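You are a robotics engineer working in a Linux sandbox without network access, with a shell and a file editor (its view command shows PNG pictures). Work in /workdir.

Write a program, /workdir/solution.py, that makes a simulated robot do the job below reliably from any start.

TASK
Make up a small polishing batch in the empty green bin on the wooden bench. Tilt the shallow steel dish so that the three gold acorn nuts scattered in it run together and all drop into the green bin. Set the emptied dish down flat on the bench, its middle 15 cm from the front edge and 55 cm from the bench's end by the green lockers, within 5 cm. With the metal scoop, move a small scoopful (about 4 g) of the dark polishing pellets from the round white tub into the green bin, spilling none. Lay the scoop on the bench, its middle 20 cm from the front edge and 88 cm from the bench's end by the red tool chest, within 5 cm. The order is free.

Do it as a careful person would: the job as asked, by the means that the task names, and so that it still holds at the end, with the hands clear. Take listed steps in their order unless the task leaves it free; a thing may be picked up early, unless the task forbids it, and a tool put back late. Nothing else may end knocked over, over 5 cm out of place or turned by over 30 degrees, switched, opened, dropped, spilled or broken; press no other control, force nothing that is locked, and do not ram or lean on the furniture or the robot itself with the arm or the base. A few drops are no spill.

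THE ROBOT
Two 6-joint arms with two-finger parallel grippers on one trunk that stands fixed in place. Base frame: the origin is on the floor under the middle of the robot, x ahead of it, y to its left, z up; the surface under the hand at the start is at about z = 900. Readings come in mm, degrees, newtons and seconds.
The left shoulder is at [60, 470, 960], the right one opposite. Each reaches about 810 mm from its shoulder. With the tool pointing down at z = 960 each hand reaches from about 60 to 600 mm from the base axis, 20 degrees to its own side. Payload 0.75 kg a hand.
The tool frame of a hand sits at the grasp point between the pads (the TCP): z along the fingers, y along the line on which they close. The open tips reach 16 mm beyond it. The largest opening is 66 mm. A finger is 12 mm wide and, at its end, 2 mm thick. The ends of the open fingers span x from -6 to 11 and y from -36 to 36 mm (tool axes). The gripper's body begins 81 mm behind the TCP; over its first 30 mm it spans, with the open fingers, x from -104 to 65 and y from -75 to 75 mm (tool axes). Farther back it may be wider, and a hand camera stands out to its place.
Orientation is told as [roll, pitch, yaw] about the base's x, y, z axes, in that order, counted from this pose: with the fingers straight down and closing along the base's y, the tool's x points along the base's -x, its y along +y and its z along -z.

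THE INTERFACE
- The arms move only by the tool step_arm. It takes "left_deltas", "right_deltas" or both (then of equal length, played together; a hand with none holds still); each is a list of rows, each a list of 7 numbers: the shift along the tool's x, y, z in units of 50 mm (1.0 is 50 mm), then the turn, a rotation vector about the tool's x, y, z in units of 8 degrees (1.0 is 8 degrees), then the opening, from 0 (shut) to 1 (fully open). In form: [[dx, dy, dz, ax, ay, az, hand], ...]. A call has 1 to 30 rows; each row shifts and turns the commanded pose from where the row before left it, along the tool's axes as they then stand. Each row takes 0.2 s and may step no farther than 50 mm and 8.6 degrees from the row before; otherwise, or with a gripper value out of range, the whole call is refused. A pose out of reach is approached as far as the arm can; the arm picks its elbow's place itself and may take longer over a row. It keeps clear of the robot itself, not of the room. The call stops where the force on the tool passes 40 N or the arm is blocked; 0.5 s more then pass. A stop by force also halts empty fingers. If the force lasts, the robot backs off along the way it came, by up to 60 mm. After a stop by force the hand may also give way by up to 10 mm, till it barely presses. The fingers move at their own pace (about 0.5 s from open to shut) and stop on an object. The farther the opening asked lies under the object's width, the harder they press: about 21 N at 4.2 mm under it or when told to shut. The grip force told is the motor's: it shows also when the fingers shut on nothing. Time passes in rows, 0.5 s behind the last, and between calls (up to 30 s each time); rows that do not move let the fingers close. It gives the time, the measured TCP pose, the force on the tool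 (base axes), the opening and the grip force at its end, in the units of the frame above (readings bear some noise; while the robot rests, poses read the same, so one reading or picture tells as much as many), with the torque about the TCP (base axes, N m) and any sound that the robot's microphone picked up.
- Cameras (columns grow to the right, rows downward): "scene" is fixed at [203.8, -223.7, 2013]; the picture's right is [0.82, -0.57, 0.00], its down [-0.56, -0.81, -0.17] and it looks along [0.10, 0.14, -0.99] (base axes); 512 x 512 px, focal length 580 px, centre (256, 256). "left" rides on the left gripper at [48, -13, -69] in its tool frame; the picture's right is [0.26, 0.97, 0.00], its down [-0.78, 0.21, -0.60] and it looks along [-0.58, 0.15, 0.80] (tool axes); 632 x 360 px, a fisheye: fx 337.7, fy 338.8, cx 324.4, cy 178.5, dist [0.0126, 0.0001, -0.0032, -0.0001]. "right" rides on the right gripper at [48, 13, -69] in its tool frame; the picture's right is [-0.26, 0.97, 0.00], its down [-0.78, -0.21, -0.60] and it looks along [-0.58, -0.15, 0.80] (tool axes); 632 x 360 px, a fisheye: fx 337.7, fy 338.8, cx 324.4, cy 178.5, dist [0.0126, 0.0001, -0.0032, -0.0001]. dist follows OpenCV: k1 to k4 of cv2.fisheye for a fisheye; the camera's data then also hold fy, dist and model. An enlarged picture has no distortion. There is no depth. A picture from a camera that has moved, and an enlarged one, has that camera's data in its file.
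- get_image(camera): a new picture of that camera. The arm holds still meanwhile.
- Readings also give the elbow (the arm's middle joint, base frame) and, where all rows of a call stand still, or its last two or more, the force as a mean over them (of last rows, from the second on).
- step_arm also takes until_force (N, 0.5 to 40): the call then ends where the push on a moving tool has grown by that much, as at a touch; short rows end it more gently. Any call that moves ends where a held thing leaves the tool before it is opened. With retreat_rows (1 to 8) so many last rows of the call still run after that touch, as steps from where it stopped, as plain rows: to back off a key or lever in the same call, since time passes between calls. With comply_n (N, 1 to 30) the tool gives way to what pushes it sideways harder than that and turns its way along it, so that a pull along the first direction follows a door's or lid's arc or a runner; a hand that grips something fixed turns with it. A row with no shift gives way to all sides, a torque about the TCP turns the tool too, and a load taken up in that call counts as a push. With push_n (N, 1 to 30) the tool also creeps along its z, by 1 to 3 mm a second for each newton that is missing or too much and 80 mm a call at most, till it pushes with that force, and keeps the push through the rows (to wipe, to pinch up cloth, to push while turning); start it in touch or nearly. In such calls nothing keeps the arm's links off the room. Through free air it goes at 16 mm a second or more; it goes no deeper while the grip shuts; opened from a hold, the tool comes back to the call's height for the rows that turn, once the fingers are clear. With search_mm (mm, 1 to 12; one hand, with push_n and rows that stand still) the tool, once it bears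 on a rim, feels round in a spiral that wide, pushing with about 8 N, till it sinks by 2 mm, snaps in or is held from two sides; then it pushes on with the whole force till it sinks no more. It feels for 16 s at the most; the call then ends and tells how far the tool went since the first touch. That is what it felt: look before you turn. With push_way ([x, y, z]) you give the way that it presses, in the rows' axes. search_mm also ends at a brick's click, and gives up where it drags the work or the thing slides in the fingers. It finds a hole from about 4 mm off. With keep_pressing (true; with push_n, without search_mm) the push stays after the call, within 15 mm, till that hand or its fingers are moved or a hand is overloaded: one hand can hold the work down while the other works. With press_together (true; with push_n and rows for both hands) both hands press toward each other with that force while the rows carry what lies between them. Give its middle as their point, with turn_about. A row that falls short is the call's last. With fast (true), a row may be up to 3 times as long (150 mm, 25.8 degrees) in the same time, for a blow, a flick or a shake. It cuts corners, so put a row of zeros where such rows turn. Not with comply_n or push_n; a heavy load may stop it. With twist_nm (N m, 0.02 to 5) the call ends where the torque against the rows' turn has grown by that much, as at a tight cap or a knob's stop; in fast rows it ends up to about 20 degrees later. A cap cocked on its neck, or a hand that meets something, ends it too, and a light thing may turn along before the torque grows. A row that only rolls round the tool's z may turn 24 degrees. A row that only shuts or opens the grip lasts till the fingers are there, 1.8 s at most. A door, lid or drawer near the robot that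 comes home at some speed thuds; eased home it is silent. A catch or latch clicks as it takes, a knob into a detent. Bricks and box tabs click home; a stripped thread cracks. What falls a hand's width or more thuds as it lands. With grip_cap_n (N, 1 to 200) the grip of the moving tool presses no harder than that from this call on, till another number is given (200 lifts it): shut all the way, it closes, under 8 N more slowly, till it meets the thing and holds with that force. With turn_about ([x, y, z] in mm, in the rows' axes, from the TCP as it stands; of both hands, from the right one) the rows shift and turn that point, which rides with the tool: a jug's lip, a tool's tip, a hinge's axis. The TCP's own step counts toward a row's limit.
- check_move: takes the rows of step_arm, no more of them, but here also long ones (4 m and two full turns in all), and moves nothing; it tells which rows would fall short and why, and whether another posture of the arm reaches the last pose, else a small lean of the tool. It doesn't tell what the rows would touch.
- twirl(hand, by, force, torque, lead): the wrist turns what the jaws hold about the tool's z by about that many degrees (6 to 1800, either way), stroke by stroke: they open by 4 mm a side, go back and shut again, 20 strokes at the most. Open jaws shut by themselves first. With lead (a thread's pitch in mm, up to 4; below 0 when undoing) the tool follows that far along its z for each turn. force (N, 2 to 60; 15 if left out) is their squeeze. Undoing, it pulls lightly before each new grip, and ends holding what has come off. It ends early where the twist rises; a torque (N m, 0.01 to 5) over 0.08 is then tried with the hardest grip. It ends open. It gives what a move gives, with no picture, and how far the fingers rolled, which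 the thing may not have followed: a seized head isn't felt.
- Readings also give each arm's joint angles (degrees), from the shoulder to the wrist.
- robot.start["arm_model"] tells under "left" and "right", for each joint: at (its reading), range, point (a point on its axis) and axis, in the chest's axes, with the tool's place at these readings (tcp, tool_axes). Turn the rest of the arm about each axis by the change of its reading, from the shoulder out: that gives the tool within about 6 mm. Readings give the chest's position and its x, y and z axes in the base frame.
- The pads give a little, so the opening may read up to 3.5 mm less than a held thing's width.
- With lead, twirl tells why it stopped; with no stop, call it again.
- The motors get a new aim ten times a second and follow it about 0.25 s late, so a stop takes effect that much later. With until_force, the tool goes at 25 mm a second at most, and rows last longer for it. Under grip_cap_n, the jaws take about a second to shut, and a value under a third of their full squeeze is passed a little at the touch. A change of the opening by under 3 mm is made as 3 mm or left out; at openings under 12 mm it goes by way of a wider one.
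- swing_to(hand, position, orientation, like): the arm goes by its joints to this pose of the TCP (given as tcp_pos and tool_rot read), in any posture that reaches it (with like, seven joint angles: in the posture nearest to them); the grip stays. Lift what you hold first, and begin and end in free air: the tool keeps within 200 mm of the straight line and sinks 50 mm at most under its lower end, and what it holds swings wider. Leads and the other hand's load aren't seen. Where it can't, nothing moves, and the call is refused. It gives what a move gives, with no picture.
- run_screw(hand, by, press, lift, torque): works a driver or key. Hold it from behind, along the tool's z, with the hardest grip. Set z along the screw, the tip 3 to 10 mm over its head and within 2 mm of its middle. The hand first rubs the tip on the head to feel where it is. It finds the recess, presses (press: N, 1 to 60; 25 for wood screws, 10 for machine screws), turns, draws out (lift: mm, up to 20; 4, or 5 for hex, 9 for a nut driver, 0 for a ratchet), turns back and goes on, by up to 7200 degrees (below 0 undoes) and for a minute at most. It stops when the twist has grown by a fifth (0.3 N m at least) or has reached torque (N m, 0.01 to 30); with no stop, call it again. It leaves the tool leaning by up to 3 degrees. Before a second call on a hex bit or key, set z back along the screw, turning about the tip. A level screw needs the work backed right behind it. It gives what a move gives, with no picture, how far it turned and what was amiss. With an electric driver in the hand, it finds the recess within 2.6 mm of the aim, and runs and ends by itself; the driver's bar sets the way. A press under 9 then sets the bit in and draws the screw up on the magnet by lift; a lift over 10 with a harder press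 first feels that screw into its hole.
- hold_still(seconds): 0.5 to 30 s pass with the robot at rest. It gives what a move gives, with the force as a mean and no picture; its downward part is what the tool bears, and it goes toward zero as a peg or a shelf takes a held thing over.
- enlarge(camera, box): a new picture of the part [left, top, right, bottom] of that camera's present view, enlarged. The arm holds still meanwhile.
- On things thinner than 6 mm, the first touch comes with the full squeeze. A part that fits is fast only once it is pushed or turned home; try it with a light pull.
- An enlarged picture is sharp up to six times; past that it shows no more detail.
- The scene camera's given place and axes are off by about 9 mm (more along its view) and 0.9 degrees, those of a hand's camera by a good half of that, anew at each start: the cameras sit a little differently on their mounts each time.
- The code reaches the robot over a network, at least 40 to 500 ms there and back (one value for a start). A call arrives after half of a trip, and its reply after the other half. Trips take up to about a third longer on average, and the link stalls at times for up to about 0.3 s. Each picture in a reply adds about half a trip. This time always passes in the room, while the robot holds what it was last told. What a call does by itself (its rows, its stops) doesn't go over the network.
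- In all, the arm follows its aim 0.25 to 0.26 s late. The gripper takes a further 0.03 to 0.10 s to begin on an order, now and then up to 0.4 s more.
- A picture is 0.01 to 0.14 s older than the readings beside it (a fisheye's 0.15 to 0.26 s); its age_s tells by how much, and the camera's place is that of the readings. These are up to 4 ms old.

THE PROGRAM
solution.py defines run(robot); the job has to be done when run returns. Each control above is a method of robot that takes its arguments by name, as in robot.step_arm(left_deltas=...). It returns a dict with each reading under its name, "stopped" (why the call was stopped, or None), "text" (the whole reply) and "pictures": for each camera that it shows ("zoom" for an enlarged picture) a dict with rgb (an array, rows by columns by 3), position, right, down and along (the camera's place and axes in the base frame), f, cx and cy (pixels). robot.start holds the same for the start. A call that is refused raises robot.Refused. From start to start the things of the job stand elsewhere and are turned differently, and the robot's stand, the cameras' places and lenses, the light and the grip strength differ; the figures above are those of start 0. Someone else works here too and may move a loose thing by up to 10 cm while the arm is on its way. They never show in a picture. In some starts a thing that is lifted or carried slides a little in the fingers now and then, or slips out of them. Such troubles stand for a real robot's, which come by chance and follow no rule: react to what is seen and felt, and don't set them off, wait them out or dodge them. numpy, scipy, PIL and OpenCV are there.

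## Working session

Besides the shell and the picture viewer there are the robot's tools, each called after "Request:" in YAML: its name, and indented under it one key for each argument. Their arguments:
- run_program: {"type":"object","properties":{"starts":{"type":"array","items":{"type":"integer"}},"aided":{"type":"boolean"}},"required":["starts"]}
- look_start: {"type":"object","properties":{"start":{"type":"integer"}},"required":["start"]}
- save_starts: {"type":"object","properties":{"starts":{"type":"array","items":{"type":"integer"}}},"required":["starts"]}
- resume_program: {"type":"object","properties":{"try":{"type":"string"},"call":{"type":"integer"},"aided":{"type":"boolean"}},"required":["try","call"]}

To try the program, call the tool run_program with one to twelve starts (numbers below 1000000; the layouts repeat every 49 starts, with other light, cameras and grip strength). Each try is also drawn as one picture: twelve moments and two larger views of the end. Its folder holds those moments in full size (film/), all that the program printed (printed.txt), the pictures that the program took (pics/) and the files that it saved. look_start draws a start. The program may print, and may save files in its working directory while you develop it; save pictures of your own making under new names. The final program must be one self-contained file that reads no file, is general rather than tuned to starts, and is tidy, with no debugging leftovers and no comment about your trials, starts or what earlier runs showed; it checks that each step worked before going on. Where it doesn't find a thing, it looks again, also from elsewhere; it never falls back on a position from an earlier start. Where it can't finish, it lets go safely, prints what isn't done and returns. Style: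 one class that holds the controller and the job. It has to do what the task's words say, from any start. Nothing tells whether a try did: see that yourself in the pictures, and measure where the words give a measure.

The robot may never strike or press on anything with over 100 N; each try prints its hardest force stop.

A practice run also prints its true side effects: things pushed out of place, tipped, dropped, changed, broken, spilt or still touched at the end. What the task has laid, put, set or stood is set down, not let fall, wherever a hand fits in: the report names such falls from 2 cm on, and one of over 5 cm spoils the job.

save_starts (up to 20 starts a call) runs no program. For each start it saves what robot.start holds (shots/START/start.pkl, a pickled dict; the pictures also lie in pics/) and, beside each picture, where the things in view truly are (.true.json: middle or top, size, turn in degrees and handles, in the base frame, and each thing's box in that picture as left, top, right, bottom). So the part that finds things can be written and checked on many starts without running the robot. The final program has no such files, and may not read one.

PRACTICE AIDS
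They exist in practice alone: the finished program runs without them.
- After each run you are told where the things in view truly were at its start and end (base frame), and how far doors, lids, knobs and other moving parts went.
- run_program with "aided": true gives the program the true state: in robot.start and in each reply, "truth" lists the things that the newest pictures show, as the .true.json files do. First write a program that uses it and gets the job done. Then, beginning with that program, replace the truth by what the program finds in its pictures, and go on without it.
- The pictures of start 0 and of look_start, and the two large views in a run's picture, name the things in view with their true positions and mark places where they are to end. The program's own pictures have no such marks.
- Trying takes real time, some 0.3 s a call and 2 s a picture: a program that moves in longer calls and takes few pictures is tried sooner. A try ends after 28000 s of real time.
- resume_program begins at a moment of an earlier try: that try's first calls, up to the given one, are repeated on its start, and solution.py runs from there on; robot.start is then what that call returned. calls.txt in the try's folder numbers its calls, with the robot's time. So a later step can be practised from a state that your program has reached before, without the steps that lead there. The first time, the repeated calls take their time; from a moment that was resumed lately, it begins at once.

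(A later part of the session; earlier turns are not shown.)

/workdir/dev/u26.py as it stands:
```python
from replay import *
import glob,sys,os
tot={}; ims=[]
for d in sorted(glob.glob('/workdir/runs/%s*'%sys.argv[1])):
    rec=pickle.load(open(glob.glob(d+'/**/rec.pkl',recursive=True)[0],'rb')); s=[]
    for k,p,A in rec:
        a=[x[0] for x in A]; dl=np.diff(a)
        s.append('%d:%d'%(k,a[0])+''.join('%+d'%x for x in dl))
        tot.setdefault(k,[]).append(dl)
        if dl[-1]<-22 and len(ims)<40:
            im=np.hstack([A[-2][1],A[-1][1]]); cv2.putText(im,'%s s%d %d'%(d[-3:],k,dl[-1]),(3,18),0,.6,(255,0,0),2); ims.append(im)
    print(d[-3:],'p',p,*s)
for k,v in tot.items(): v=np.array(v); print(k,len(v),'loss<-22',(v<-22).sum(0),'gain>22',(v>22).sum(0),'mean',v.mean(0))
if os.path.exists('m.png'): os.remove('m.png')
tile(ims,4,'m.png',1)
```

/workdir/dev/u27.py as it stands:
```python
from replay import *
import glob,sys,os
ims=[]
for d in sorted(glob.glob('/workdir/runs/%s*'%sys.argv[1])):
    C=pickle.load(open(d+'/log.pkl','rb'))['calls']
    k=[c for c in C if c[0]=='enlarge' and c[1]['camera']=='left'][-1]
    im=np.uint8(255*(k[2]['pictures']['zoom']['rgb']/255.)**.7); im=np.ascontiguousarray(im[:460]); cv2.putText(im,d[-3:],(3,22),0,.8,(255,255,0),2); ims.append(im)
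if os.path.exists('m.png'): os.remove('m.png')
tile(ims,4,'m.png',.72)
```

Request:
run_program:
  starts: [181,186,142,102,129,107]
  aided: true

```text
start 181: the program ran to its end; ended at 1250 s after 539 calls; force stops 0; side effects: spilled 2 ml, and the words allow no drop; something was spilt; picture: runs/042_start181/film.png
truly, at the start (base frame, mm): parts dish middle [470.0, 200.0, 912.0], turned 0.0 degrees; finished bin middle [471.0, 19.0, 930.0], turned 88.0 degrees; tarnished acorn nut middle [440.0, 220.0, 919.0], turned 0.0 degrees; tarnished acorn nut middle [470.0, 175.0, 919.0], turned 0.0 degrees; tarnished acorn nut middle [500.0, 220.0, 919.0], turned 0.0 degrees; main bench top top [730.0, -200.0, 900.0], turned -90.0 degrees; flour scoop middle [442.0, -418.0, 921.0], turned -99.0 degrees; tub of tumbling media middle [470.0, -140.0, 940.0], turned 0.0 degrees; idle screw middle [649.0, -350.0, 970.0], turned to 0.0 degrees (shut 0.0, open 180.0); bearing drawer middle [490.0, -444.0, 767.0], slid to 0.0 (shut 0.0, open 304.0); carburettor top middle [700.0, -350.0, 1025.0], turned -90.0 degrees; relay drawer middle [490.0, 533.0, 767.0], slid to 0.0 (shut 0.0, open 304.0); new spark plug middle [690.0, 460.0, 944.0], turned 0.0 degrees; used spark plug middle [690.0, 420.0, 944.0], turned 0.0 degrees
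truly, at the end (base frame, mm): parts dish middle [470.0, 200.0, 912.0], turned 0.0 degrees; finished bin middle [471.0, 19.0, 930.0], turned 88.0 degrees; tarnished acorn nut middle [440.0, 220.0, 919.0], turned 0.0 degrees; tarnished acorn nut middle [470.0, 175.0, 919.0], turned 0.0 degrees; tarnished acorn nut middle [500.0, 220.0, 919.0], turned 0.0 degrees; main bench top top [730.0, -200.0, 900.0], turned -90.0 degrees; flour scoop middle [529.0, -364.0, 921.0], turned 60.0 degrees; tub of tumbling media middle [470.0, -140.0, 940.0], turned 0.0 degrees
truly, parts that move: idle screw turns from 0 (shut) to 180 (open) degrees: 0 at the start, 0 to 0 on the way, 0 at the end; bearing drawer slides from 0 (shut) to 304 (open) mm: 0 at the start, 0 to 0 on the way, 0 at the end; relay drawer slides from 0 (shut) to 304 (open) mm: 0 at the start, 0 to 0 on the way, 0 at the end; choke knob slides from 0 (shut) to 15 (open) mm: -0 at the start, -0 to -0 on the way, -0 at the end; fuse drawer slides from 0 (shut) to 304 (open) mm: 0 at the start, 0 to 0 on the way, 0 at the end; voltage dial turns from 0 (shut) to 180 (open) degrees: 0 at the start, 0 to 0 on the way, 0 at the end; supply switch turns from 0 (shut) to 50 (open) degrees: -0 at the start, -0 to -0 on the way, -0 at the end
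Interrupted: the scoop has been moved
pel 0 15

start 186: the program ran to its end; ended at 1345 s after 555 calls; force stops 0; side effects: spilled 2 ml, and the words allow no drop; something was spilt; picture: runs/042_start186/film.png
truly, at the start (base frame, mm): parts dish middle [420.0, 250.0, 912.0], turned 0.0 degrees; finished bin middle [420.0, 80.0, 930.0], turned 90.0 degrees; tarnished acorn nut middle [390.0, 270.0, 919.0], turned 0.0 degrees; tarnished acorn nut middle [420.0, 225.0, 919.0], turned 0.0 degrees; tarnished acorn nut middle [450.0, 270.0, 919.0], turned 0.0 degrees; main bench top top [680.0, -150.0, 900.0], turned -90.0 degrees; flour scoop middle [437.0, -280.0, 921.0], turned -154.0 degrees; tub of tumbling media middle [420.0, -90.0, 940.0], turned 0.0 degrees; idle screw middle [599.0, -300.0, 970.0], turned to 0.0 degrees (shut 0.0, open 180.0); used spark plug middle [640.0, 470.0, 944.0], turned 0.0 degrees; new spark plug middle [640.0, 510.0, 944.0], turned 0.0 degrees; sooty spark plug middle [640.0, 430.0, 944.0], turned 0.0 degrees; horn fuse middle [650.0, -464.0, 937.0], turned -90.0 degrees; lamp fuse middle [650.0, -510.0, 937.0], turned -90.0 degrees; carburettor top middle [650.0, -300.0, 1025.0], turned -90.0 degrees; fan fuse middle [650.0, -556.0, 937.0], turned -90.0 degrees
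truly, at the end (base frame, mm): parts dish middle [420.0, 250.0, 912.0], turned 0.0 degrees; finished bin middle [420.0, 80.0, 930.0], turned 90.0 degrees; tarnished acorn nut middle [390.0, 270.0, 919.0], turned 0.0 degrees; tarnished acorn nut middle [420.0, 225.0, 919.0], turned 0.0 degrees; tarnished acorn nut middle [450.0, 270.0, 919.0], turned 0.0 degrees; main bench top top [680.0, -150.0, 900.0], turned -90.0 degrees; flour scoop middle [481.0, -310.0, 921.0], turned 45.0 degrees; tub of tumbling media middle [444.0, -81.0, 940.0], turned 3.0 degrees
truly, parts that move: idle screw turns from 0 (shut) to 180 (open) degrees: 0 at the start, 0 to 0 on the way, 0 at the end; choke knob slides from 0 (shut) to 15 (open) mm: -0 at the start, -0 to -0 on the way, -0 at the end; bearing drawer slides from 0 (shut) to 304 (open) mm: 0 at the start, 0 to 0 on the way, 0 at the end; fuse drawer slides from 0 (shut) to 304 (open) mm: 0 at the start, 0 to 0 on the way, 0 at the end; relay drawer slides from 0 (shut) to 304 (open) mm: 0 at the start, 0 to 0 on the way, 0 at the end; voltage dial turns from 0 (shut) to 180 (open) degrees: 0 at the start, 0 to 0 on the way, 0 at the end; supply switch turns from 0 (shut) to 50 (open) degrees: -0 at the start, -0 to -0 on the way, -0 at the end
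STOP 19 row 5 (right hand): the held thing left the tool; the comma
Interrupted: the scoop is not in the hand
Interrupted: the tub has been moved
pel 6 15

start 142: the program ran to its end; ended at 1557 s after 557 calls; force stops 0; side effects: none; picture: runs/042_start142/film.png
truly, at the start (base frame, mm): parts dish middle [420.0, 200.0, 912.0], turned 0.0 degrees; finished bin middle [438.0, 28.0, 930.0], turned -84.0 degrees; tarnished acorn nut middle [390.0, 220.0, 919.0], turned 0.0 degrees; tarnished acorn nut middle [420.0, 175.0, 919.0], turned 0.0 degrees; tarnished acorn nut middle [450.0, 220.0, 919.0], turned 0.0 degrees; flour scoop middle [453.0, -432.0, 921.0], turned 56.0 degrees; tub of tumbling media middle [420.0, -140.0, 940.0], turned 0.0 degrees; idle screw middle [599.0, -350.0, 970.0], turned to 0.0 degrees (shut 0.0, open 180.0); carburettor top middle [650.0, -350.0, 1025.0], turned -90.0 degrees; new spark plug middle [640.0, 460.0, 944.0], turned 0.0 degrees; used spark plug middle [640.0, 420.0, 944.0], turned 0.0 degrees; sooty spark plug middle [640.0, 380.0, 944.0], turned 0.0 degrees; horn fuse middle [650.0, -514.0, 937.0], turned -90.0 degrees; bearing drawer middle [440.0, -444.0, 767.0], slid to 0.0 (shut 0.0, open 304.0); choke knob middle [678.0, -388.0, 998.0], slid to -0.0 (shut 0.0, open 15.0); relay drawer middle [440.0, 533.0, 767.0], slid to 0.0 (shut 0.0, open 304.0)
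truly, at the end (base frame, mm): parts dish middle [420.0, 200.0, 912.0], turned 0.0 degrees; finished bin middle [438.0, 28.0, 930.0], turned -84.0 degrees; tarnished acorn nut middle [390.0, 220.0, 919.0], turned 0.0 degrees; tarnished acorn nut middle [420.0, 175.0, 919.0], turned 0.0 degrees; tarnished acorn nut middle [450.0, 220.0, 919.0], turned 0.0 degrees; flour scoop middle [464.0, -363.0, 921.0], turned 60.0 degrees; tub of tumbling media middle [437.0, -148.0, 940.0], turned 2.0 degrees
truly, parts that move: idle screw turns from 0 (shut) to 180 (open) degrees: 0 at the start, 0 to 0 on the way, 0 at the end; bearing drawer slides from 0 (shut) to 304 (open) mm: 0 at the start, 0 to 0 on the way, 0 at the end; choke knob slides from 0 (shut) to 15 (open) mm: -0 at the start, -0 to -0 on the way, -0 at the end; relay drawer slides from 0 (shut) to 304 (open) mm: 0 at the start, 0 to 0 on the way, 0 at the end; voltage dial turns from 0 (shut) to 180 (open) degrees: 0 at the start, 0 to 0 on the way, 0 at the end; fuse drawer slides from 0 (shut) to 304 (open) mm: 0 at the start, 0 to 0 on the way, 0 at the end; supply switch turns from 0 (shut) to 50 (open) degrees: -0 at the start, -0 to -0 on the way, -0 at the end
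STOP 20 row 5 (right hand): the held thing left the tool; the comma
Interrupted: the scoop is not in the hand
pel 3 15

start 102: the program ran to its end; ended at 1761 s after 664 calls; force stops 0; side effects: spilled 1 ml, and the words allow no drop; picture: runs/042_start102/film.png
truly, at the start (base frame, mm): parts dish middle [370.0, 200.0, 912.0], turned 0.0 degrees; finished bin middle [389.0, 54.0, 930.0], turned -91.0 degrees; tarnished acorn nut middle [340.0, 220.0, 919.0], turned 0.0 degrees; tarnished acorn nut middle [370.0, 175.0, 919.0], turned 0.0 degrees; tarnished acorn nut middle [400.0, 220.0, 919.0], turned 0.0 degrees; main bench top top [630.0, -200.0, 900.0], turned -90.0 degrees; flour scoop middle [333.0, -329.0, 921.0], turned -16.0 degrees; tub of tumbling media middle [339.0, -138.0, 940.0], turned 10.0 degrees; idle screw middle [549.0, -350.0, 970.0], turned to 0.0 degrees (shut 0.0, open 180.0); carburettor top middle [600.0, -350.0, 1025.0], turned -90.0 degrees; new spark plug middle [590.0, 460.0, 944.0], turned 0.0 degrees; used spark plug middle [590.0, 420.0, 944.0], turned 0.0 degrees; horn fuse middle [600.0, -514.0, 937.0], turned -90.0 degrees; sooty spark plug middle [590.0, 380.0, 944.0], turned 0.0 degrees; choke knob middle [628.0, -388.0, 998.0], slid to -0.0 (shut 0.0, open 15.0); lamp fuse middle [600.0, -560.0, 937.0], turned -90.0 degrees
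truly, at the end (base frame, mm): parts dish middle [370.0, 200.0, 912.0], turned 0.0 degrees; finished bin middle [389.0, 54.0, 930.0], turned -91.0 degrees; tarnished acorn nut middle [340.0, 220.0, 919.0], turned 0.0 degrees; tarnished acorn nut middle [370.0, 175.0, 919.0], turned 0.0 degrees; tarnished acorn nut middle [400.0, 220.0, 919.0], turned 0.0 degrees; main bench top top [630.0, -200.0, 900.0], turned -90.0 degrees; flour scoop middle [445.0, -362.0, 921.0], turned 76.0 degrees; tub of tumbling media middle [339.0, -138.0, 940.0], turned 10.0 degrees
truly, parts that move: idle screw turns from 0 (shut) to 180 (open) degrees: 0 at the start, 0 to 0 on the way, 0 at the end; choke knob slides from 0 (shut) to 15 (open) mm: -0 at the start, -0 to -0 on the way, -0 at the end; remote button slides from 0 (shut) to 5 (open) mm: -0 at the start, -0 to -0 on the way, -0 at the end; bearing drawer slides from 0 (shut) to 304 (open) mm: 0 at the start, 0 to 0 on the way, 0 at the end; fuse drawer slides from 0 (shut) to 304 (open) mm: 0 at the start, 0 to 0 on the way, 0 at the end; voltage dial turns from 0 (shut) to 180 (open) degrees: 0 at the start, 0 to 0 on the way, 0 at the end; supply switch turns from 0 (shut) to 50 (open) degrees: -0 at the start, -0 to -0 on the way, -0 at the end; relay drawer slides from 0 (shut) to 304 (open) mm: 0 at the start, 0 to 0 on the way, 0 at the end
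pel 0 19

start 129: the program ran to its end; ended at 881 s after 356 calls; force stops 0; side effects: none; picture: runs/042_start129/film.png
truly, at the start (base frame, mm): parts dish middle [420.0, 200.0, 912.0], turned 0.0 degrees; finished bin middle [420.0, 30.0, 930.0], turned 90.0 degrees; tarnished acorn nut middle [390.0, 220.0, 919.0], turned 0.0 degrees; tarnished acorn nut middle [420.0, 175.0, 919.0], turned 0.0 degrees; tarnished acorn nut middle [450.0, 220.0, 919.0], turned 0.0 degrees; main bench top top [680.0, -200.0, 900.0], turned -90.0 degrees; flour scoop middle [439.0, -360.0, 921.0], turned -100.0 degrees; tub of tumbling media middle [341.0, -142.0, 940.0], turned 87.0 degrees; idle screw middle [599.0, -350.0, 970.0], turned to 0.0 degrees (shut 0.0, open 180.0); carburettor top middle [650.0, -350.0, 1025.0], turned -90.0 degrees; new spark plug middle [640.0, 460.0, 944.0], turned 0.0 degrees; used spark plug middle [640.0, 420.0, 944.0], turned 0.0 degrees; sooty spark plug middle [640.0, 380.0, 944.0], turned 0.0 degrees; horn fuse middle [650.0, -514.0, 937.0], turned -90.0 degrees; bearing drawer middle [440.0, -444.0, 767.0], slid to 0.0 (shut 0.0, open 304.0); choke knob middle [678.0, -388.0, 998.0], slid to -0.0 (shut 0.0, open 15.0)
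truly, at the end (base frame, mm): parts dish middle [420.0, 200.0, 912.0], turned 0.0 degrees; finished bin middle [420.0, 30.0, 930.0], turned 90.0 degrees; tarnished acorn nut middle [390.0, 220.0, 919.0], turned 0.0 degrees; tarnished acorn nut middle [420.0, 175.0, 919.0], turned 0.0 degrees; tarnished acorn nut middle [450.0, 220.0, 919.0], turned 0.0 degrees; main bench top top [680.0, -200.0, 900.0], turned -90.0 degrees; flour scoop middle [480.0, -360.0, 921.0], turned -135.0 degrees; tub of tumbling media middle [348.0, -146.0, 940.0], turned 89.0 degrees
truly, parts that move: idle screw turns from 0 (shut) to 180 (open) degrees: 0 at the start, 0 to 0 on the way, 0 at the end; bearing drawer slides from 0 (shut) to 304 (open) mm: 0 at the start, 0 to 0 on the way, 0 at the end; choke knob slides from 0 (shut) to 15 (open) mm: -0 at the start, -0 to -0 on the way, -0 at the end; relay drawer slides from 0 (shut) to 304 (open) mm: 0 at the start, 0 to 0 on the way, 0 at the end; fuse drawer slides from 0 (shut) to 304 (open) mm: 0 at the start, 0 to 0 on the way, 0 at the end; supply switch turns from 0 (shut) to 50 (open) degrees: -0 at the start, -0 to -0 on the way, -0 at the end; voltage dial turns from 0 (shut) to 180 (open) degrees: 0 at the start, 0 to 0 on the way, 0 at the end
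STOP 20 row 4 (right hand): the held thing left the tool; the comma
Interrupted: the scoop is not in the hand
STOP 47 row 5 (right hand): the held thing left the tool; the comma
Interrupted: the scoop is not in the hand
Interrupted: the scoop has been moved
pel 0 8

start 107: the program ran to its end; ended at 1718 s after 692 calls; force stops 0; side effects: spilled 4 ml or g; spilled 4 ml, and the words allow no drop; something was spilt; picture: runs/042_start107/film.png
truly, at the start (base frame, mm): parts dish middle [470.0, 200.0, 912.0], turned 0.0 degrees; finished bin middle [430.0, 33.0, 930.0], turned -82.0 degrees; tarnished acorn nut middle [440.0, 220.0, 919.0], turned 0.0 degrees; tarnished acorn nut middle [470.0, 175.0, 919.0], turned 0.0 degrees; tarnished acorn nut middle [500.0, 220.0, 919.0], turned 0.0 degrees; flour scoop middle [521.0, -349.0, 921.0], turned -32.0 degrees; tub of tumbling media middle [448.0, -153.0, 940.0], turned 95.0 degrees; idle screw middle [649.0, -350.0, 970.0], turned to 0.0 degrees (shut 0.0, open 180.0); bearing drawer middle [490.0, -444.0, 767.0], slid to 0.0 (shut 0.0, open 304.0); relay drawer middle [490.0, 533.0, 767.0], slid to 0.0 (shut 0.0, open 304.0); carburettor top middle [700.0, -350.0, 1025.0], turned -90.0 degrees; new spark plug middle [690.0, 460.0, 944.0], turned 0.0 degrees; used spark plug middle [690.0, 420.0, 944.0], turned 0.0 degrees
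truly, at the end (base frame, mm): parts dish middle [470.0, 200.0, 912.0], turned 0.0 degrees; finished bin middle [430.0, 33.0, 930.0], turned -82.0 degrees; tarnished acorn nut middle [440.0, 220.0, 919.0], turned 0.0 degrees; tarnished acorn nut middle [470.0, 175.0, 919.0], turned 0.0 degrees; tarnished acorn nut middle [500.0, 220.0, 919.0], turned 0.0 degrees; flour scoop middle [527.0, -367.0, 921.0], turned 44.0 degrees; tub of tumbling media middle [448.0, -153.0, 940.0], turned 95.0 degrees
truly, parts that move: idle screw turns from 0 (shut) to 180 (open) degrees: 0 at the start, 0 to 0 on the way, 0 at the end; bearing drawer slides from 0 (shut) to 304 (open) mm: 0 at the start, 0 to 0 on the way, 0 at the end; relay drawer slides from 0 (shut) to 304 (open) mm: 0 at the start, 0 to 0 on the way, 0 at the end; choke knob slides from 0 (shut) to 15 (open) mm: -0 at the start, -0 to -0 on the way, -0 at the end; fuse drawer slides from 0 (shut) to 304 (open) mm: 0 at the start, 0 to 0 on the way, 0 at the end; voltage dial turns from 0 (shut) to 180 (open) degrees: 0 at the start, 0 to 0 on the way, 0 at the end; supply switch turns from 0 (shut) to 50 (open) degrees: -0 at the start, -0 to -0 on the way, -0 at the end
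pel 4 24
```

```bash
cd /workdir/dev; python3 u26.py 042; python3 u27.py 042
```

```text
102 p 65 0:310+4 1:292+5 0:316-2 1:340+3 0:238-33 1:288-2 0:376+6 1:298-33 0:316+2 1:308-2 0:332+8 1:329+3 0:240+5 1:299-75 0:403-3 1:370+6 0:256+0 1:357+5 0:242-79
107 p 65 0:315-84 1:421+2 0:247+1 1:364-1 0:236-46 1:335-48 0:365+0 1:234-1 0:307+10 1:293-2 0:299+4 1:332+0 0:340+10 1:376-3 0:240-47 1:368-96 0:282-77 1:234-6 0:262+2 1:261-33 0:373-74 1:331+7 0:348-7 1:342-4
129 p 65 0:278+2 1:264+2 0:260+0 1:336-2 0:288-12 1:327-10 0:348-1 1:348+3
142 p 65 0:415-35 1:372-46 0:368-7 1:298-8 0:398-22 1:253-38 0:299+9 1:366-6 0:252-6 1:419-4 0:315-6 1:361-33 0:252+8 1:349+1 0:342+3
181 p 65 0:341-53 1:440+4 0:316+0 1:298-42 0:280+1 1:363+9 0:242+12 1:292-48 0:260-4 1:255+15 0:236-1 1:230-2 0:330-29 1:401-56 0:356+12
186 p 70 0:475+13 1:362-16 0:404-45 1:324-4 0:394+3 1:234+10 0:337-183 1:334-43 0:257+2 1:540-71 0:336+3 1:306+10 0:422-75 1:466-84 0:327+3
0 50 loss<-22 [13] gain>22 [0] mean [-16.2]
1 46 loss<-22 [14] gain>22 [0] mean [-16.]
```

View /workdir/dev/m.png

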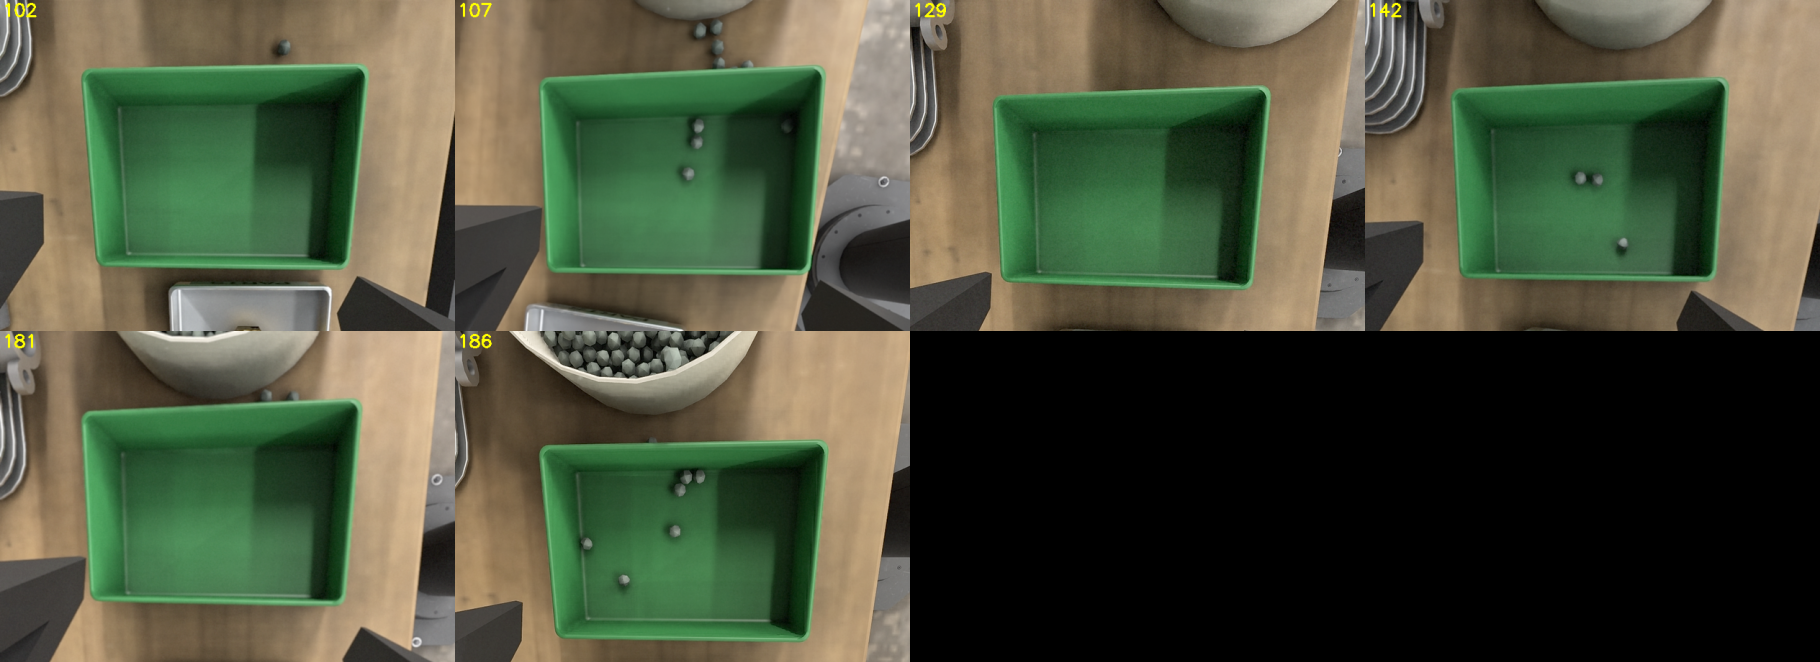

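```bash
cd /workdir; ls; ls src src/old; wc -l src/*.py src/*.txt; cat src/final.sh src/build.sh
```

```text
__pycache__
dev
pics
runs
shots
solution.py
src
start0
src:
a_geom.py
a_shapes.py
b_vision.py
build.sh
c_core.py
c_pick.py
c_work.py
final.sh
harness.py
old
state.py
x10.py
x11.py
x12.py
x13.py
x14.py
x15.py
x16.py
x17.py
x18.py
z_run.txt

src/old:
a_geom.py
a_shapes.py
b_vision.py
c_core.py
c_pick.py
harness.py
v29
v30
v32
v37
v39
x1.py
x2.py
x3.py
x4.py
x5.py
x6.py
x7.py
x8.py
x9.py
  129 src/a_geom.py
   77 src/a_shapes.py
  288 src/b_vision.py
  297 src/c_core.py
  216 src/c_pick.py
  165 src/c_work.py
   24 src/harness.py
    1 src/state.py
   26 src/x10.py
   17 src/x11.py
    2 src/x12.py
    9 src/x13.py
   10 src/x14.py
    6 src/x15.py
   10 src/x16.py
   35 src/x17.py
   30 src/x18.py
    4 src/z_run.txt
 1346 total
#!/bin/bash
cd /workdir/src; cat a_geom.py a_shapes.py b_vision.py c_*.py > ../dev/lib.py
cat ../dev/lib.py z_run.txt > ../solution.py; python3 -m py_compile ../solution.py
#!/bin/bash
cd /workdir/src; cat a_geom.py a_shapes.py b_vision.py c_*.py > ../dev/lib.py
cat ../dev/lib.py harness.py "$@" > ../solution.py; python3 -m py_compile ../solution.py
```

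```bash
cd /workdir/src; cat c_work.py
```

```text
    # ---- the job

    def plan_dig(self, grasp, push):
        """The best way to plunge the scoop's nose to the tub's floor, push it ahead and lift out what it has taken."""
        stations = [(0, 115, 55), (-10, 62, 78), (-10, 45, 78), (-10, 6, 78), (0.6 * push - 10, 6, 78),
                    (0.9 * push - 10, 9, 60), (push - 10, 18, 45), (5, 60, 45), (0, 62, 78), (5, 62, 45), (0, 115, 55)]
        ways = [scoop_way(self.things["tub"][0], heading, stations) for heading in range(120, 270, 10)]
        return max(ways, key=lambda way: self.merit("scoop", grasp, way, "tub"))

    def plan_tipping(self, grasp, vessel):
        """The best way to tip the scoop out over a vessel, carried there as level as the arm allows."""
        def way(heading, pitch):
            stations = [(-27, rim + 30, pitch), (-37, rim + 12, 82), (-39, rim + 12, 114)]
            return scoop_way(self.things[vessel][0], heading, stations)

        rim = SHAPES[vessel][0][:, 2].max()
        return way(*max(product(range(170, 260, 10), range(45, 80, 5)),
                        key=lambda plan: min(self.merit("scoop", grasp, way(*plan), vessel), 8) - 0.35 * plan[1]))

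    def tip_scoop(self, vessel):
        """Empty the scoop into a vessel, unless that has been moved."""
        way = self.plan_tipping(self.grasp("scoop"), vessel)
        self.carry("scoop", way[0], step=12, swing=2)
        if not self.stands(vessel):
            return False
        self.carry("scoop", *way[1:], step=10, swing=2.5)
        self.robot.hold_still(seconds=1.5)
        self.carry("scoop", way[1], shifted(way[1], 45 * UP))
        return True

    def dig(self, push):
        """Dip the scoop into the tub, push it ahead by some mm and lift it out."""
        way = self.plan_dig(self.grasp("scoop"), push)
        self.carry("scoop", way[0])
        self.check_stands("tub")
        self.carry("scoop", way[1])
        self.carry("scoop", way[2])
        self.attempt(lambda: self.carry("scoop", *way[3:7], step=6.4, swing=3))
        self.carry("scoop", *way[7:], swing=5)

    def ladle(self, least, most):
        """Dig till the scoop holds the number of pellets asked for, and tip them into the bin.

        Digging works the scoop loose in the fingers, so one grip serves for a few digs only.
        """
        self.check_seat()
        shown, = scoop_way(self.things["tub"][0], 185, [(5, 128, 55)])
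        self.bring("scoop", shown)
        load, extra = 0, 0
        for digs_left in range(4, -1, -1):
            self.dig(min(2 * (least - load) + extra, 20))
            self.carry("scoop", shown, step=15, swing=4)
            pose = chain(self.pose("right"), self.held["scoop"])
            before, load = load, load_area(self.look_at("left", place(pose, NOSE), 55), pose) / PELLET_AREA
            extra = extra + 3 if load < before + 1 else 0
            if least <= load <= most:
                break
            if load > most or load < 0.5 and digs_left:
                self.tip_scoop("tub")
                load = 0
                if not digs_left:
                    return
        if not self.tip_scoop("bin"):
            self.carry("scoop", shown, step=12, swing=2)
            self.tip_scoop("tub")
            raise RuntimeError("the bin has been moved")

    def add_pellets(self):
        """Move pellets till the bin holds a small scoopful."""
        count = len(pellets_in(*self.inspect("bin")))
        for _ in range(10):
            if count >= ENOUGH_PELLETS:
                return
            self.search("tub")
            scoop = self.search("scoop")
            grasp = max(DIGGING_GRASPS, key=lambda grasp: min(self.merit_at("scoop", grasp, scoop), 12))
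            if self.merit_at("scoop", grasp, scoop) < -50:
                self.handle("scoop", max(SHIFTING_GRASPS, key=lambda grasp: self.merit_at("scoop", grasp, scoop)))
                continue
            self.handle("scoop", grasp, self.ladle, ENOUGH_PELLETS - count, MOST_PELLETS - count)
            count = len(pellets_in(*self.inspect("bin")))
        if count < ENOUGH_PELLETS:
            raise RuntimeError(f"the bin holds only {count} pellets")

    def plan_pour(self, grasp):
        """The best way to tilt the dish over one corner, in which the nuts gather, across the bin; and its merit."""
        middle, turn = self.things["bin"]
        plans = []
        for heading in range(-90, -185, -10):
            way = dish_way(middle, heading, [(120, 0), (85, 60), (67, 90), (65, 120)])
            askew = abs((heading - bearing(turn[:, 0])) % 180 - 90)
            plans.append((min(self.merit("dish", grasp, way, "bin"), 8) - 0.1 * askew, way))
        return max(plans, key=lambda plan: plan[0])

    def pour(self):
        """Tilt the dish over the bin, slowly where the nuts leave it, and level it again."""
        _, way = self.plan_pour(self.grasp("dish"))
        self.carry("dish", way[0], step=20, swing=4)
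        self.check_stands("bin")
        self.carry("dish", *way[1:3], swing=4)
        self.carry("dish", way[3], swing=1.5)
        self.carry("dish", *way[2::-1], swing=8)

    def restore_bin(self, home):
        """If the falling nuts have pushed the bin far, hook the fingers behind its wall and draw it back."""
        middle, turn = self.search("bin")
        distance = np.linalg.norm(home - middle)
        if distance > 35:
            way = (home - middle) / distance
            to_wall = 1 / np.max(np.abs(way @ turn) / SHAPES["bin"][0].max(0))
            hook = middle + (to_wall - 28) * way + 59 * UP, ry(-35) @ DOWN
            self.jaws["left"] = 0.0
            self.travel("left", shifted(hook, 40 * UP))
            self.move("left", hook, shifted(hook, (distance + 15) * way), step=8)
            self.move("left", shifted(self.pose("left"), 50 * UP - 8 * way), step=15)
            self.park()

    def add_nuts(self):
        """Pour from the dish till it is empty."""
        def score(grasp):
            room = np.linalg.norm((nuts - grasp[0] - [5, -12, 0])[:, :2], axis=1).min() - 24
            return min(self.merit_at("dish", grasp, dish), self.plan_pour(grasp)[0], room) - 0.05 * abs(grasp[0][0])

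        for _ in range(6):
            view, dish = self.inspect("dish")
            nuts = nuts_in(view, "dish", dish)
            if not len(nuts):
                break
            self.things["dish"] = dish
            home, _ = self.search("bin")
            if self.handle("dish", max(DISH_GRASPS, key=score), self.pour):
                self.restore_bin(home)
        view, pose = self.inspect("bin")
        if len(nuts_in(view, "bin", pose)) < 3:
            raise RuntimeError("not all three nuts are seen in the bin")

    def tidy(self, name):
        """See that a thing lies at its goal, and else take it there."""
        for _ in range(4):
            pose = self.search(name)
            if np.linalg.norm((pose[0] - self.goal(name))[:2]) < 36:
                return
            grasps = DISH_GRASPS if name == "dish" else DIGGING_GRASPS + SHIFTING_GRASPS
            self.handle(name, max(grasps, key=lambda grasp: self.merit_at(name, grasp, pose)))
        raise RuntimeError(f"the {name} is not at its goal")

    def prepare(self):
        """Calibrate, and find the bench, the things of the job and what stands around them."""
        self.survey()
        for name in SHAPES:
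            self.search(name)
        self.map_clutter()

    def do(self):
        """Do the job and print what is left undone."""
        if not self.attempt(self.prepare):
            print("Not done: the whole job")
            return
        steps = {"moving the pellets": [self.add_pellets], "pouring the nuts": [self.add_nuts],
                 "laying the scoop in its place": [self.tidy, "scoop"],
                 "setting the dish in its place": [self.tidy, "dish"]}
        for title, step in steps.items():
            if not self.attempt(*step):
                print(f"Not done: {title}")
```

```bash
cd /workdir/src; cat c_core.py
```

```text
class Job:
    """The controller of both arms and the job that they do."""

    def __init__(self, robot):
        self.robot = robot
        self.now = robot.start
        self.jaws = {hand: 1.0 for hand in SHOULDER}
        self.lead = {hand: np.zeros(6) for hand in SHOULDER}
        self.zero = {hand: np.zeros(6) for hand in SHOULDER}
        self.mount = {camera: np.zeros(6) for camera in ("scene", *SHOULDER)}
        self.wood, self.wide, self.things, self.held = {}, {}, {}, {}
        self.matches, self.watched, self.pattern, self.clutter = [], [], None, None
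        self.front, self.ends = -np.inf, {}

    # ---- moving

    def read_pose(self, hand):
        roll, pitch, yaw = self.now[hand + "_tool_rot"]
        return np.array(self.now[hand + "_tcp_pos"], float), rz(yaw) @ ry(pitch) @ rx(roll) @ DOWN

    def read_joints(self, hand):
        return joints_for(hand, self.read_pose(hand))

    def joints(self, hand):
        return self.read_joints(hand) + self.zero[hand]

    def pose(self, hand):
        return tool_pose(hand, self.joints(hand))

    def rows(self, hand, path):
        """Rows that ease the joints through a path, each joint aimed ahead by what its friction holds back."""
        q = self.joints(hand)
        aims = [tool_pose(hand, q - self.zero[hand] + self.lead[hand])]
        before_last = [q, *path][-2]
        for goal in [*path[:-1], *(before_last + share * (path[-1] - before_last) for share in (0.55, 0.85, 1))]:
            self.lead[hand] = np.clip(self.lead[hand] + 4 * (goal - q), FRICTION_LOW, FRICTION_HIGH)
            aims.append(tool_pose(hand, goal - self.zero[hand] + self.lead[hand]))
            q = goal
        aims = aims[:1] + between(aims, 48, 8.4)
        steps = [chain(inverse(a), b) for a, b in zip(aims, aims[1:])]
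        return [[*(shift / 50).tolist(), *(spin_of(turn) / 8).tolist(), self.jaws[hand]] for shift, turn in steps]

    def play(self, paths, **options):
        """Follow a joint path with each hand named; tells whether they were followed to the end."""
        rows = {hand: self.rows(hand, path) for hand, path in paths.items()}
        count = max(map(len, rows.values()))
        for hand in rows:
            rows[hand] += [[0.0] * 6 + [self.jaws[hand]]] * (count - len(rows[hand]))
        for first in range(0, count, 30):
            self.now = self.robot.step_arm(**{hand + "_deltas": rows[hand][first:first + 30] for hand in rows},
                                           **options)
            if self.now["stopped"]:
                self.lead.update({hand: np.zeros(6) for hand in rows})
                return False
        return True

    def move(self, hand, *poses, step=30.0, swing=6.0, **options):
        """Take the tool along straight lines through the poses."""
        path = between([self.pose(hand), *poses], step, swing)
        return self.play({hand: [joints_for(hand, pose) for pose in path]}, **options)

    def swing(self, goals):
        """Take each hand named straight to a set of joint values."""
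        return self.play({hand: sweep(self.joints(hand), goal) for hand, goal in goals.items()})

    def overhead(self, hand, pose):
        """The pose raised over the clutter, as far as the arm reaches."""
        raised = [shifted(pose, max(height - pose[0][2], 0) * UP) for height in (1110, 1070, 1030)]
        return next((high for high in raised if ease(hand, [pose, high]) > 3), pose)

    def travel(self, hand, pose):
        """Take the empty hand up, across and down to a pose."""
        if not (self.move(hand, self.overhead(hand, self.pose(hand)))
                and self.swing({hand: joints_for(hand, self.overhead(hand, pose))}) and self.move(hand, pose)):
            raise RuntimeError(f"the {hand} arm was stopped on its way")

    def park(self):
        """Take both hands out of the scene camera's view of the bench."""
        for _ in range(3):
            away = [hand for hand in SHOULDER if np.abs(self.joints(hand) - PARKED * MIRROR[hand]).max() > 10]
            for hand in away:
                if self.pose(hand)[0][2] < 1090:
                    self.move(hand, self.overhead(hand, self.pose(hand)))
            if not away or self.swing({hand: PARKED * MIRROR[hand] for hand in away}):
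                return

    def grip(self, hand, opening):
        """Set the jaws and give the width that they come to."""
        self.jaws[hand] = opening
        self.now = self.robot.step_arm(**{hand + "_deltas": [[0.0] * 6 + [opening]] * 2})
        return self.now[hand + "_width"]

    # ---- seeing

    def camera_pose(self, view, zero, mount):
        if view.camera == "scene":
            return nudged(view.given, mount)
        return chain(tool_pose(view.camera, view.joints + zero), nudged(view.given, mount))

    def correct(self, view):
        view.pose = self.camera_pose(view, self.zero.get(view.camera), self.mount[view.camera])
        return view

    def view_of(self, camera, picture):
        """A picture with its camera's data and its tones, counted from those of the wood."""
        axes = np.transpose([picture["right"], picture["down"], picture["along"]])
        view = SimpleNamespace(camera=camera, rgb=picture["rgb"], tone=tones(picture["rgb"]),
                               given=(np.array(picture["position"], float), Rotation.from_matrix(axes).as_matrix()),
                               focal=np.array([picture["f"], picture.get("fy", picture["f"])]),
                               centre=np.array([picture["cx"], picture["cy"]]),
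                               dist=picture["dist"] if picture.get("model") == "fisheye" else None)
        if camera != "scene":
            view.joints = self.read_joints(camera)
            view.given = chain(inverse(self.read_pose(camera)), view.given)
        if camera not in self.wood:
            self.wood[camera] = wood_tone(view.tone)
        view.tone = view.tone - self.wood[camera]
        return self.correct(view)

    def look(self, camera):
        self.wide[camera] = self.view_of(camera, self.robot.get_image(camera=camera)["pictures"][camera])
        return self.wide[camera]

    def look_at(self, camera, point, radius):
        """An enlarged picture of what lies within a radius of a point."""
        wide = self.wide[camera]
        if camera != "scene":
            wide.joints = self.read_joints(camera)
        self.correct(wide)
        size = np.array(wide.tone.shape[1::-1])
        half = np.minimum(size / size.min() * radius * wide.focal[0] / np.linalg.norm(point - wide.pose[0]), size / 2)
        middle = np.clip(project(wide, point), half, size - half)
        reply = self.robot.enlarge(camera=camera, box=[int(v) for v in (*(middle - half), *(middle + half))])
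        return self.view_of(camera, reply["pictures"]["zoom"])

    def map_grain(self):
        """Map the wood's grain as the scene camera sees it."""
        self.look("scene")
        tiles = [self.look_at("scene", np.array([480, y, BENCH]), 250) for y in (-480, -160, 160, 480)]
        patterns, seen = np.sum([grain(tile, tile.pose) for tile in tiles], 0)
        self.pattern = (patterns / np.maximum(seen, 1), np.minimum(seen, 1)), tiles[0].pose, self.wide["scene"]

    def add_matches(self, view):
        """Note where a hand camera's view shows the mapped grain."""
        reference, mapped_from, _ = self.pattern
        directions, points = register(view, reference)
        if len(points):
            self.matches.append((view, directions, (points - mapped_from[0]) @ mapped_from[1], mapped_from))

    def calibrate(self):
        """Find the joints' zero errors and the cameras' true places that make all matches of grain agree."""
        def misses(x):
            zero, mount = dict(left=x[:6], right=x[6:12]), dict(left=x[12:18], right=x[18:24])
            scene = nudged(self.wide["scene"].given, x[24:])
            gaps = [(landing(self.camera_pose(view, zero[view.camera], mount[view.camera]), directions)
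                     - landing(scene, from_above))[:, :2] for view, directions, from_above, _ in self.matches]
            return np.append(np.concatenate(gaps) / 3, x / leeway)

        for hand in SHOULDER:
            if sum(view.camera == hand for view, *_ in self.matches) < 4:
                return False
        leeway = np.array([1.5, 1, 1, 3, 2.5, 2.5] * 2 + [5, 5, 7, 0.6, 0.6, 0.6] * 2 + [8, 8, 14, 0.8, 0.8, 0.8])
        fit = least_squares(misses, np.zeros(30), x_scale=leeway, loss="soft_l1", ftol=1e-4)
        self.zero = dict(left=fit.x[:6], right=fit.x[6:12])
        self.mount = dict(left=fit.x[12:18], right=fit.x[18:24], scene=fit.x[24:])
        return 3 * np.median(np.abs(fit.fun[:-30])) < 2.5

    def measure_front(self):
        """Where the wood begins, by the vote of many views, as some show the shelf under the bench too."""
        views = [self.look("scene"), *(self.correct(view) for view, *_ in self.matches)]
        edges = [edge_along(sample(view, is_wood(view), MAP[:150]),
                            sample(view, np.ones(view.tone.shape[:2]), MAP[:150]), MAP[:, 0, 0], 10) for view in views]
        edges = [edge for edge in edges if edge is not None]
        if not edges:
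            raise RuntimeError("the bench's front edge was not found")
        self.front = np.median(edges)

    def measure_end(self, hand):
        """Where the wood ends on a hand's side, if its camera shows that."""
        view, y = self.look(hand), np.sign(SHOULDER[hand][1]) * np.arange(1600, 500, -CELL)
        ground = ground_at(self.front + np.arange(15, 120, CELL), y).transpose(1, 0, 2)
        lit, warm = sample(view, view.tone[..., 2] > -0.9, ground) > 0.99, sample(view, view.tone[..., 0], ground)
        wood = lit & (np.abs(warm) < 0.2)
        return edge_along(np.abs(warm - np.median(warm[wood])) < 0.14, lit, y, 20) if wood.sum() > 500 else None

    def survey(self):
        """Calibrate, and measure where the bench begins and ends."""
        self.park()
        self.map_grain()
        for shift in ([0, 0, 0, 0, 0, 0], [12, 4, -4, 0, 0, 25], [-12, 8, -8, 0, 0, -25]):
            for posture in CALIBRATION_POSTURES:
                self.swing({hand: (posture + shift) * MIRROR[hand] for hand in SHOULDER})
                for hand in SHOULDER:
                    self.add_matches(self.look(hand))
            if self.calibrate():
                break
        else:
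            raise RuntimeError("the cameras could not be calibrated")
        self.park()
        self.measure_front()
        for shift in ([0, 0, 0, 0, 0, 0], [0, 0, 0, 0, -8, 30], [-10, 0, 0, 0, -8, -30]):
            missing = [hand for hand in SHOULDER if self.ends.get(hand) is None]
            if missing:
                self.swing({hand: (END_POSTURE[hand] + shift) * MIRROR[hand] for hand in missing})
                self.ends.update({hand: self.measure_end(hand) for hand in missing})
        self.park()
        if None in self.ends.values():
            raise RuntimeError("the bench's ends were not found")

    def evidence(self, view, name):
        """For each pixel +1 where it looks like the thing, -1 where it is bare bench, and else 0."""
        warm, green, light = view.tone.transpose(2, 0, 1)
        off_bench = ground_seen(view)[..., 0] < self.front + 2
        other = np.clip((-warm - 0.24) / 0.12, -1, 1)
        if name == "bin":
            image = np.where((green > 0.15) | (other < 0), np.clip((green - 0.25) / 0.15, -1, 1), 0)
            off_bench &= image < 0
        else:
            image = np.where((green > 0.3) | (light < -0.95), 0, other)
            image[(warm > 0.15) & (green > 0.08)] = name == "dish"
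        if name == "tub":
            image[(blur(green, 2) > 0.03) & (green < 0.3) & (other > 0) & (light < -0.3)] = 3
        image[off_bench | (light < -0.95) & (image < 0)] = 0
        for thing in set(self.things) - {name, "bin"} if name in HAND_FOR else ():
            image[(silhouette(view, thing, self.things[thing]) > 0) & (image > 0)] = 0
        for thing in set(self.held) - {name}:
            hidden = silhouette(view, thing, chain(self.pose(HAND_FOR[thing]), self.held[thing]))
            image[cv2.dilate(hidden, disc(8)) > 0] = 0
        return image.astype(np.float32)

    def fit_on_bench(self, name, sights, guess, close=False):
        """Fit a thing's place and heading, the scoop's roll on its round bottom and, from close by, its height."""
        def pose_of(x):
            dx, dy, turn, roll, dz = np.pad(x, (0, 5 - len(x)))
            rotation = rz(bearing(guess[1][:, 0]) + turn) @ rx(roll)
            return np.append(guess[0][:2] + [dx, dy], BENCH + dz) + SCOOP_AXIS - rotation @ SCOOP_AXIS, rotation

        sights = [(view, np.minimum(image, 1)) for view, image in sights]
        count = {"tub": 2, "scoop": 4 + close}.get(name, 3)
        return fit_outline(name, sights, pose_of, [6, 6, 5, 15, 4][:count], np.array([200, 200, 200, 20, 5])[:count])

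    def find(self, name, *hands):
        """Look for a thing with the scene camera and the hands' cameras: where it was, then all over the bench."""
        def guesses():
            if name in self.things:
                yield self.things[name]
            view = self.look("scene")
            sights = [(view, self.evidence(view, name))] + from_hands
            fits = [self.fit_on_bench(name, sights, guess) for guess in candidates(name, sights)]
            for pose, *_ in sorted(fits, key=lambda fit: 3 * fit[2] - fit[1])[:2]:
                if self.clutter is None or self.clearance(pose[0][None], *SHAPES) > 10:
                    yield pose

        from_hands = [(view, self.evidence(view, name)) for view in map(self.look, hands)]
        for guess in guesses():
            view = self.look_at("scene", guess[0], 160)
            pose, confirmed, denied = self.fit_on_bench(name, [(view, self.evidence(view, name))] + from_hands, guess)
            if confirmed > 0.58 and denied < 0.3 * confirmed:
                self.things[name] = pose
                return True
        return False

    def search(self, name):
        """Find a thing with the hands out of the way, if need be with a hand's camera from several places."""
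        self.park()
        if not self.find(name):
            hand = "left" if name in ("dish", "bin") else "right"
            found = any(self.swing({hand: posture * MIRROR[hand]}) and self.find(name, hand)
                        for posture in CALIBRATION_POSTURES)
            self.park()
            if not found:
                raise RuntimeError(f"the {name} was not found")
        return self.things[name]

    def map_clutter(self):
        """Note how far each pixel of the scene camera lies from anything on the bench that is not of the job."""
        view = self.look("scene")
        taken = ~is_wood(view) & (ground_seen(view)[..., 0] > self.front + 8)
        ours = np.max([silhouette(view, name, pose) for name, pose in self.things.items()], 0)
        taken = cv2.morphologyEx(np.uint8(taken & (cv2.dilate(ours, disc(3)) == 0)), cv2.MORPH_OPEN, np.ones((4, 4)))
        count, patches = cv2.connectedComponents(taken)
        beyond_shadows = np.bincount(patches[cv2.dilate(ours, disc(20)) == 0], minlength=count)
        taken &= (beyond_shadows[patches] > 80) | (view.tone[..., 0] > 0.15)  # no shadow is warmer than the wood
        mm_per_pixel = (view.pose[0][2] - BENCH) / view.focal[0]
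        self.clutter = view, cv2.distanceTransform(1 - taken, cv2.DIST_L2, 3) * mm_per_pixel

    def clearance(self, points, *ignored):
        """How far some points stay from the clutter and from the things of the job."""
        view, room = self.clutter
        pixels = np.clip(project(view, points), 0, len(room) - 1).astype(int)
        gaps = [np.maximum(room[pixels[:, 1], pixels[:, 0]], points[:, 2] - CLUTTER_TOP)]
        for name in set(self.things) - set(ignored):
            x, y, z = np.abs(place(inverse(self.things[name]), points)).T
            length, width, height = SHAPES[name][0].max(0)
            across = np.hypot(x, y) - length if name == "tub" else np.maximum(x - length, y - width)
            gaps.append(np.maximum(across, z - height))
        return np.min(gaps)
```

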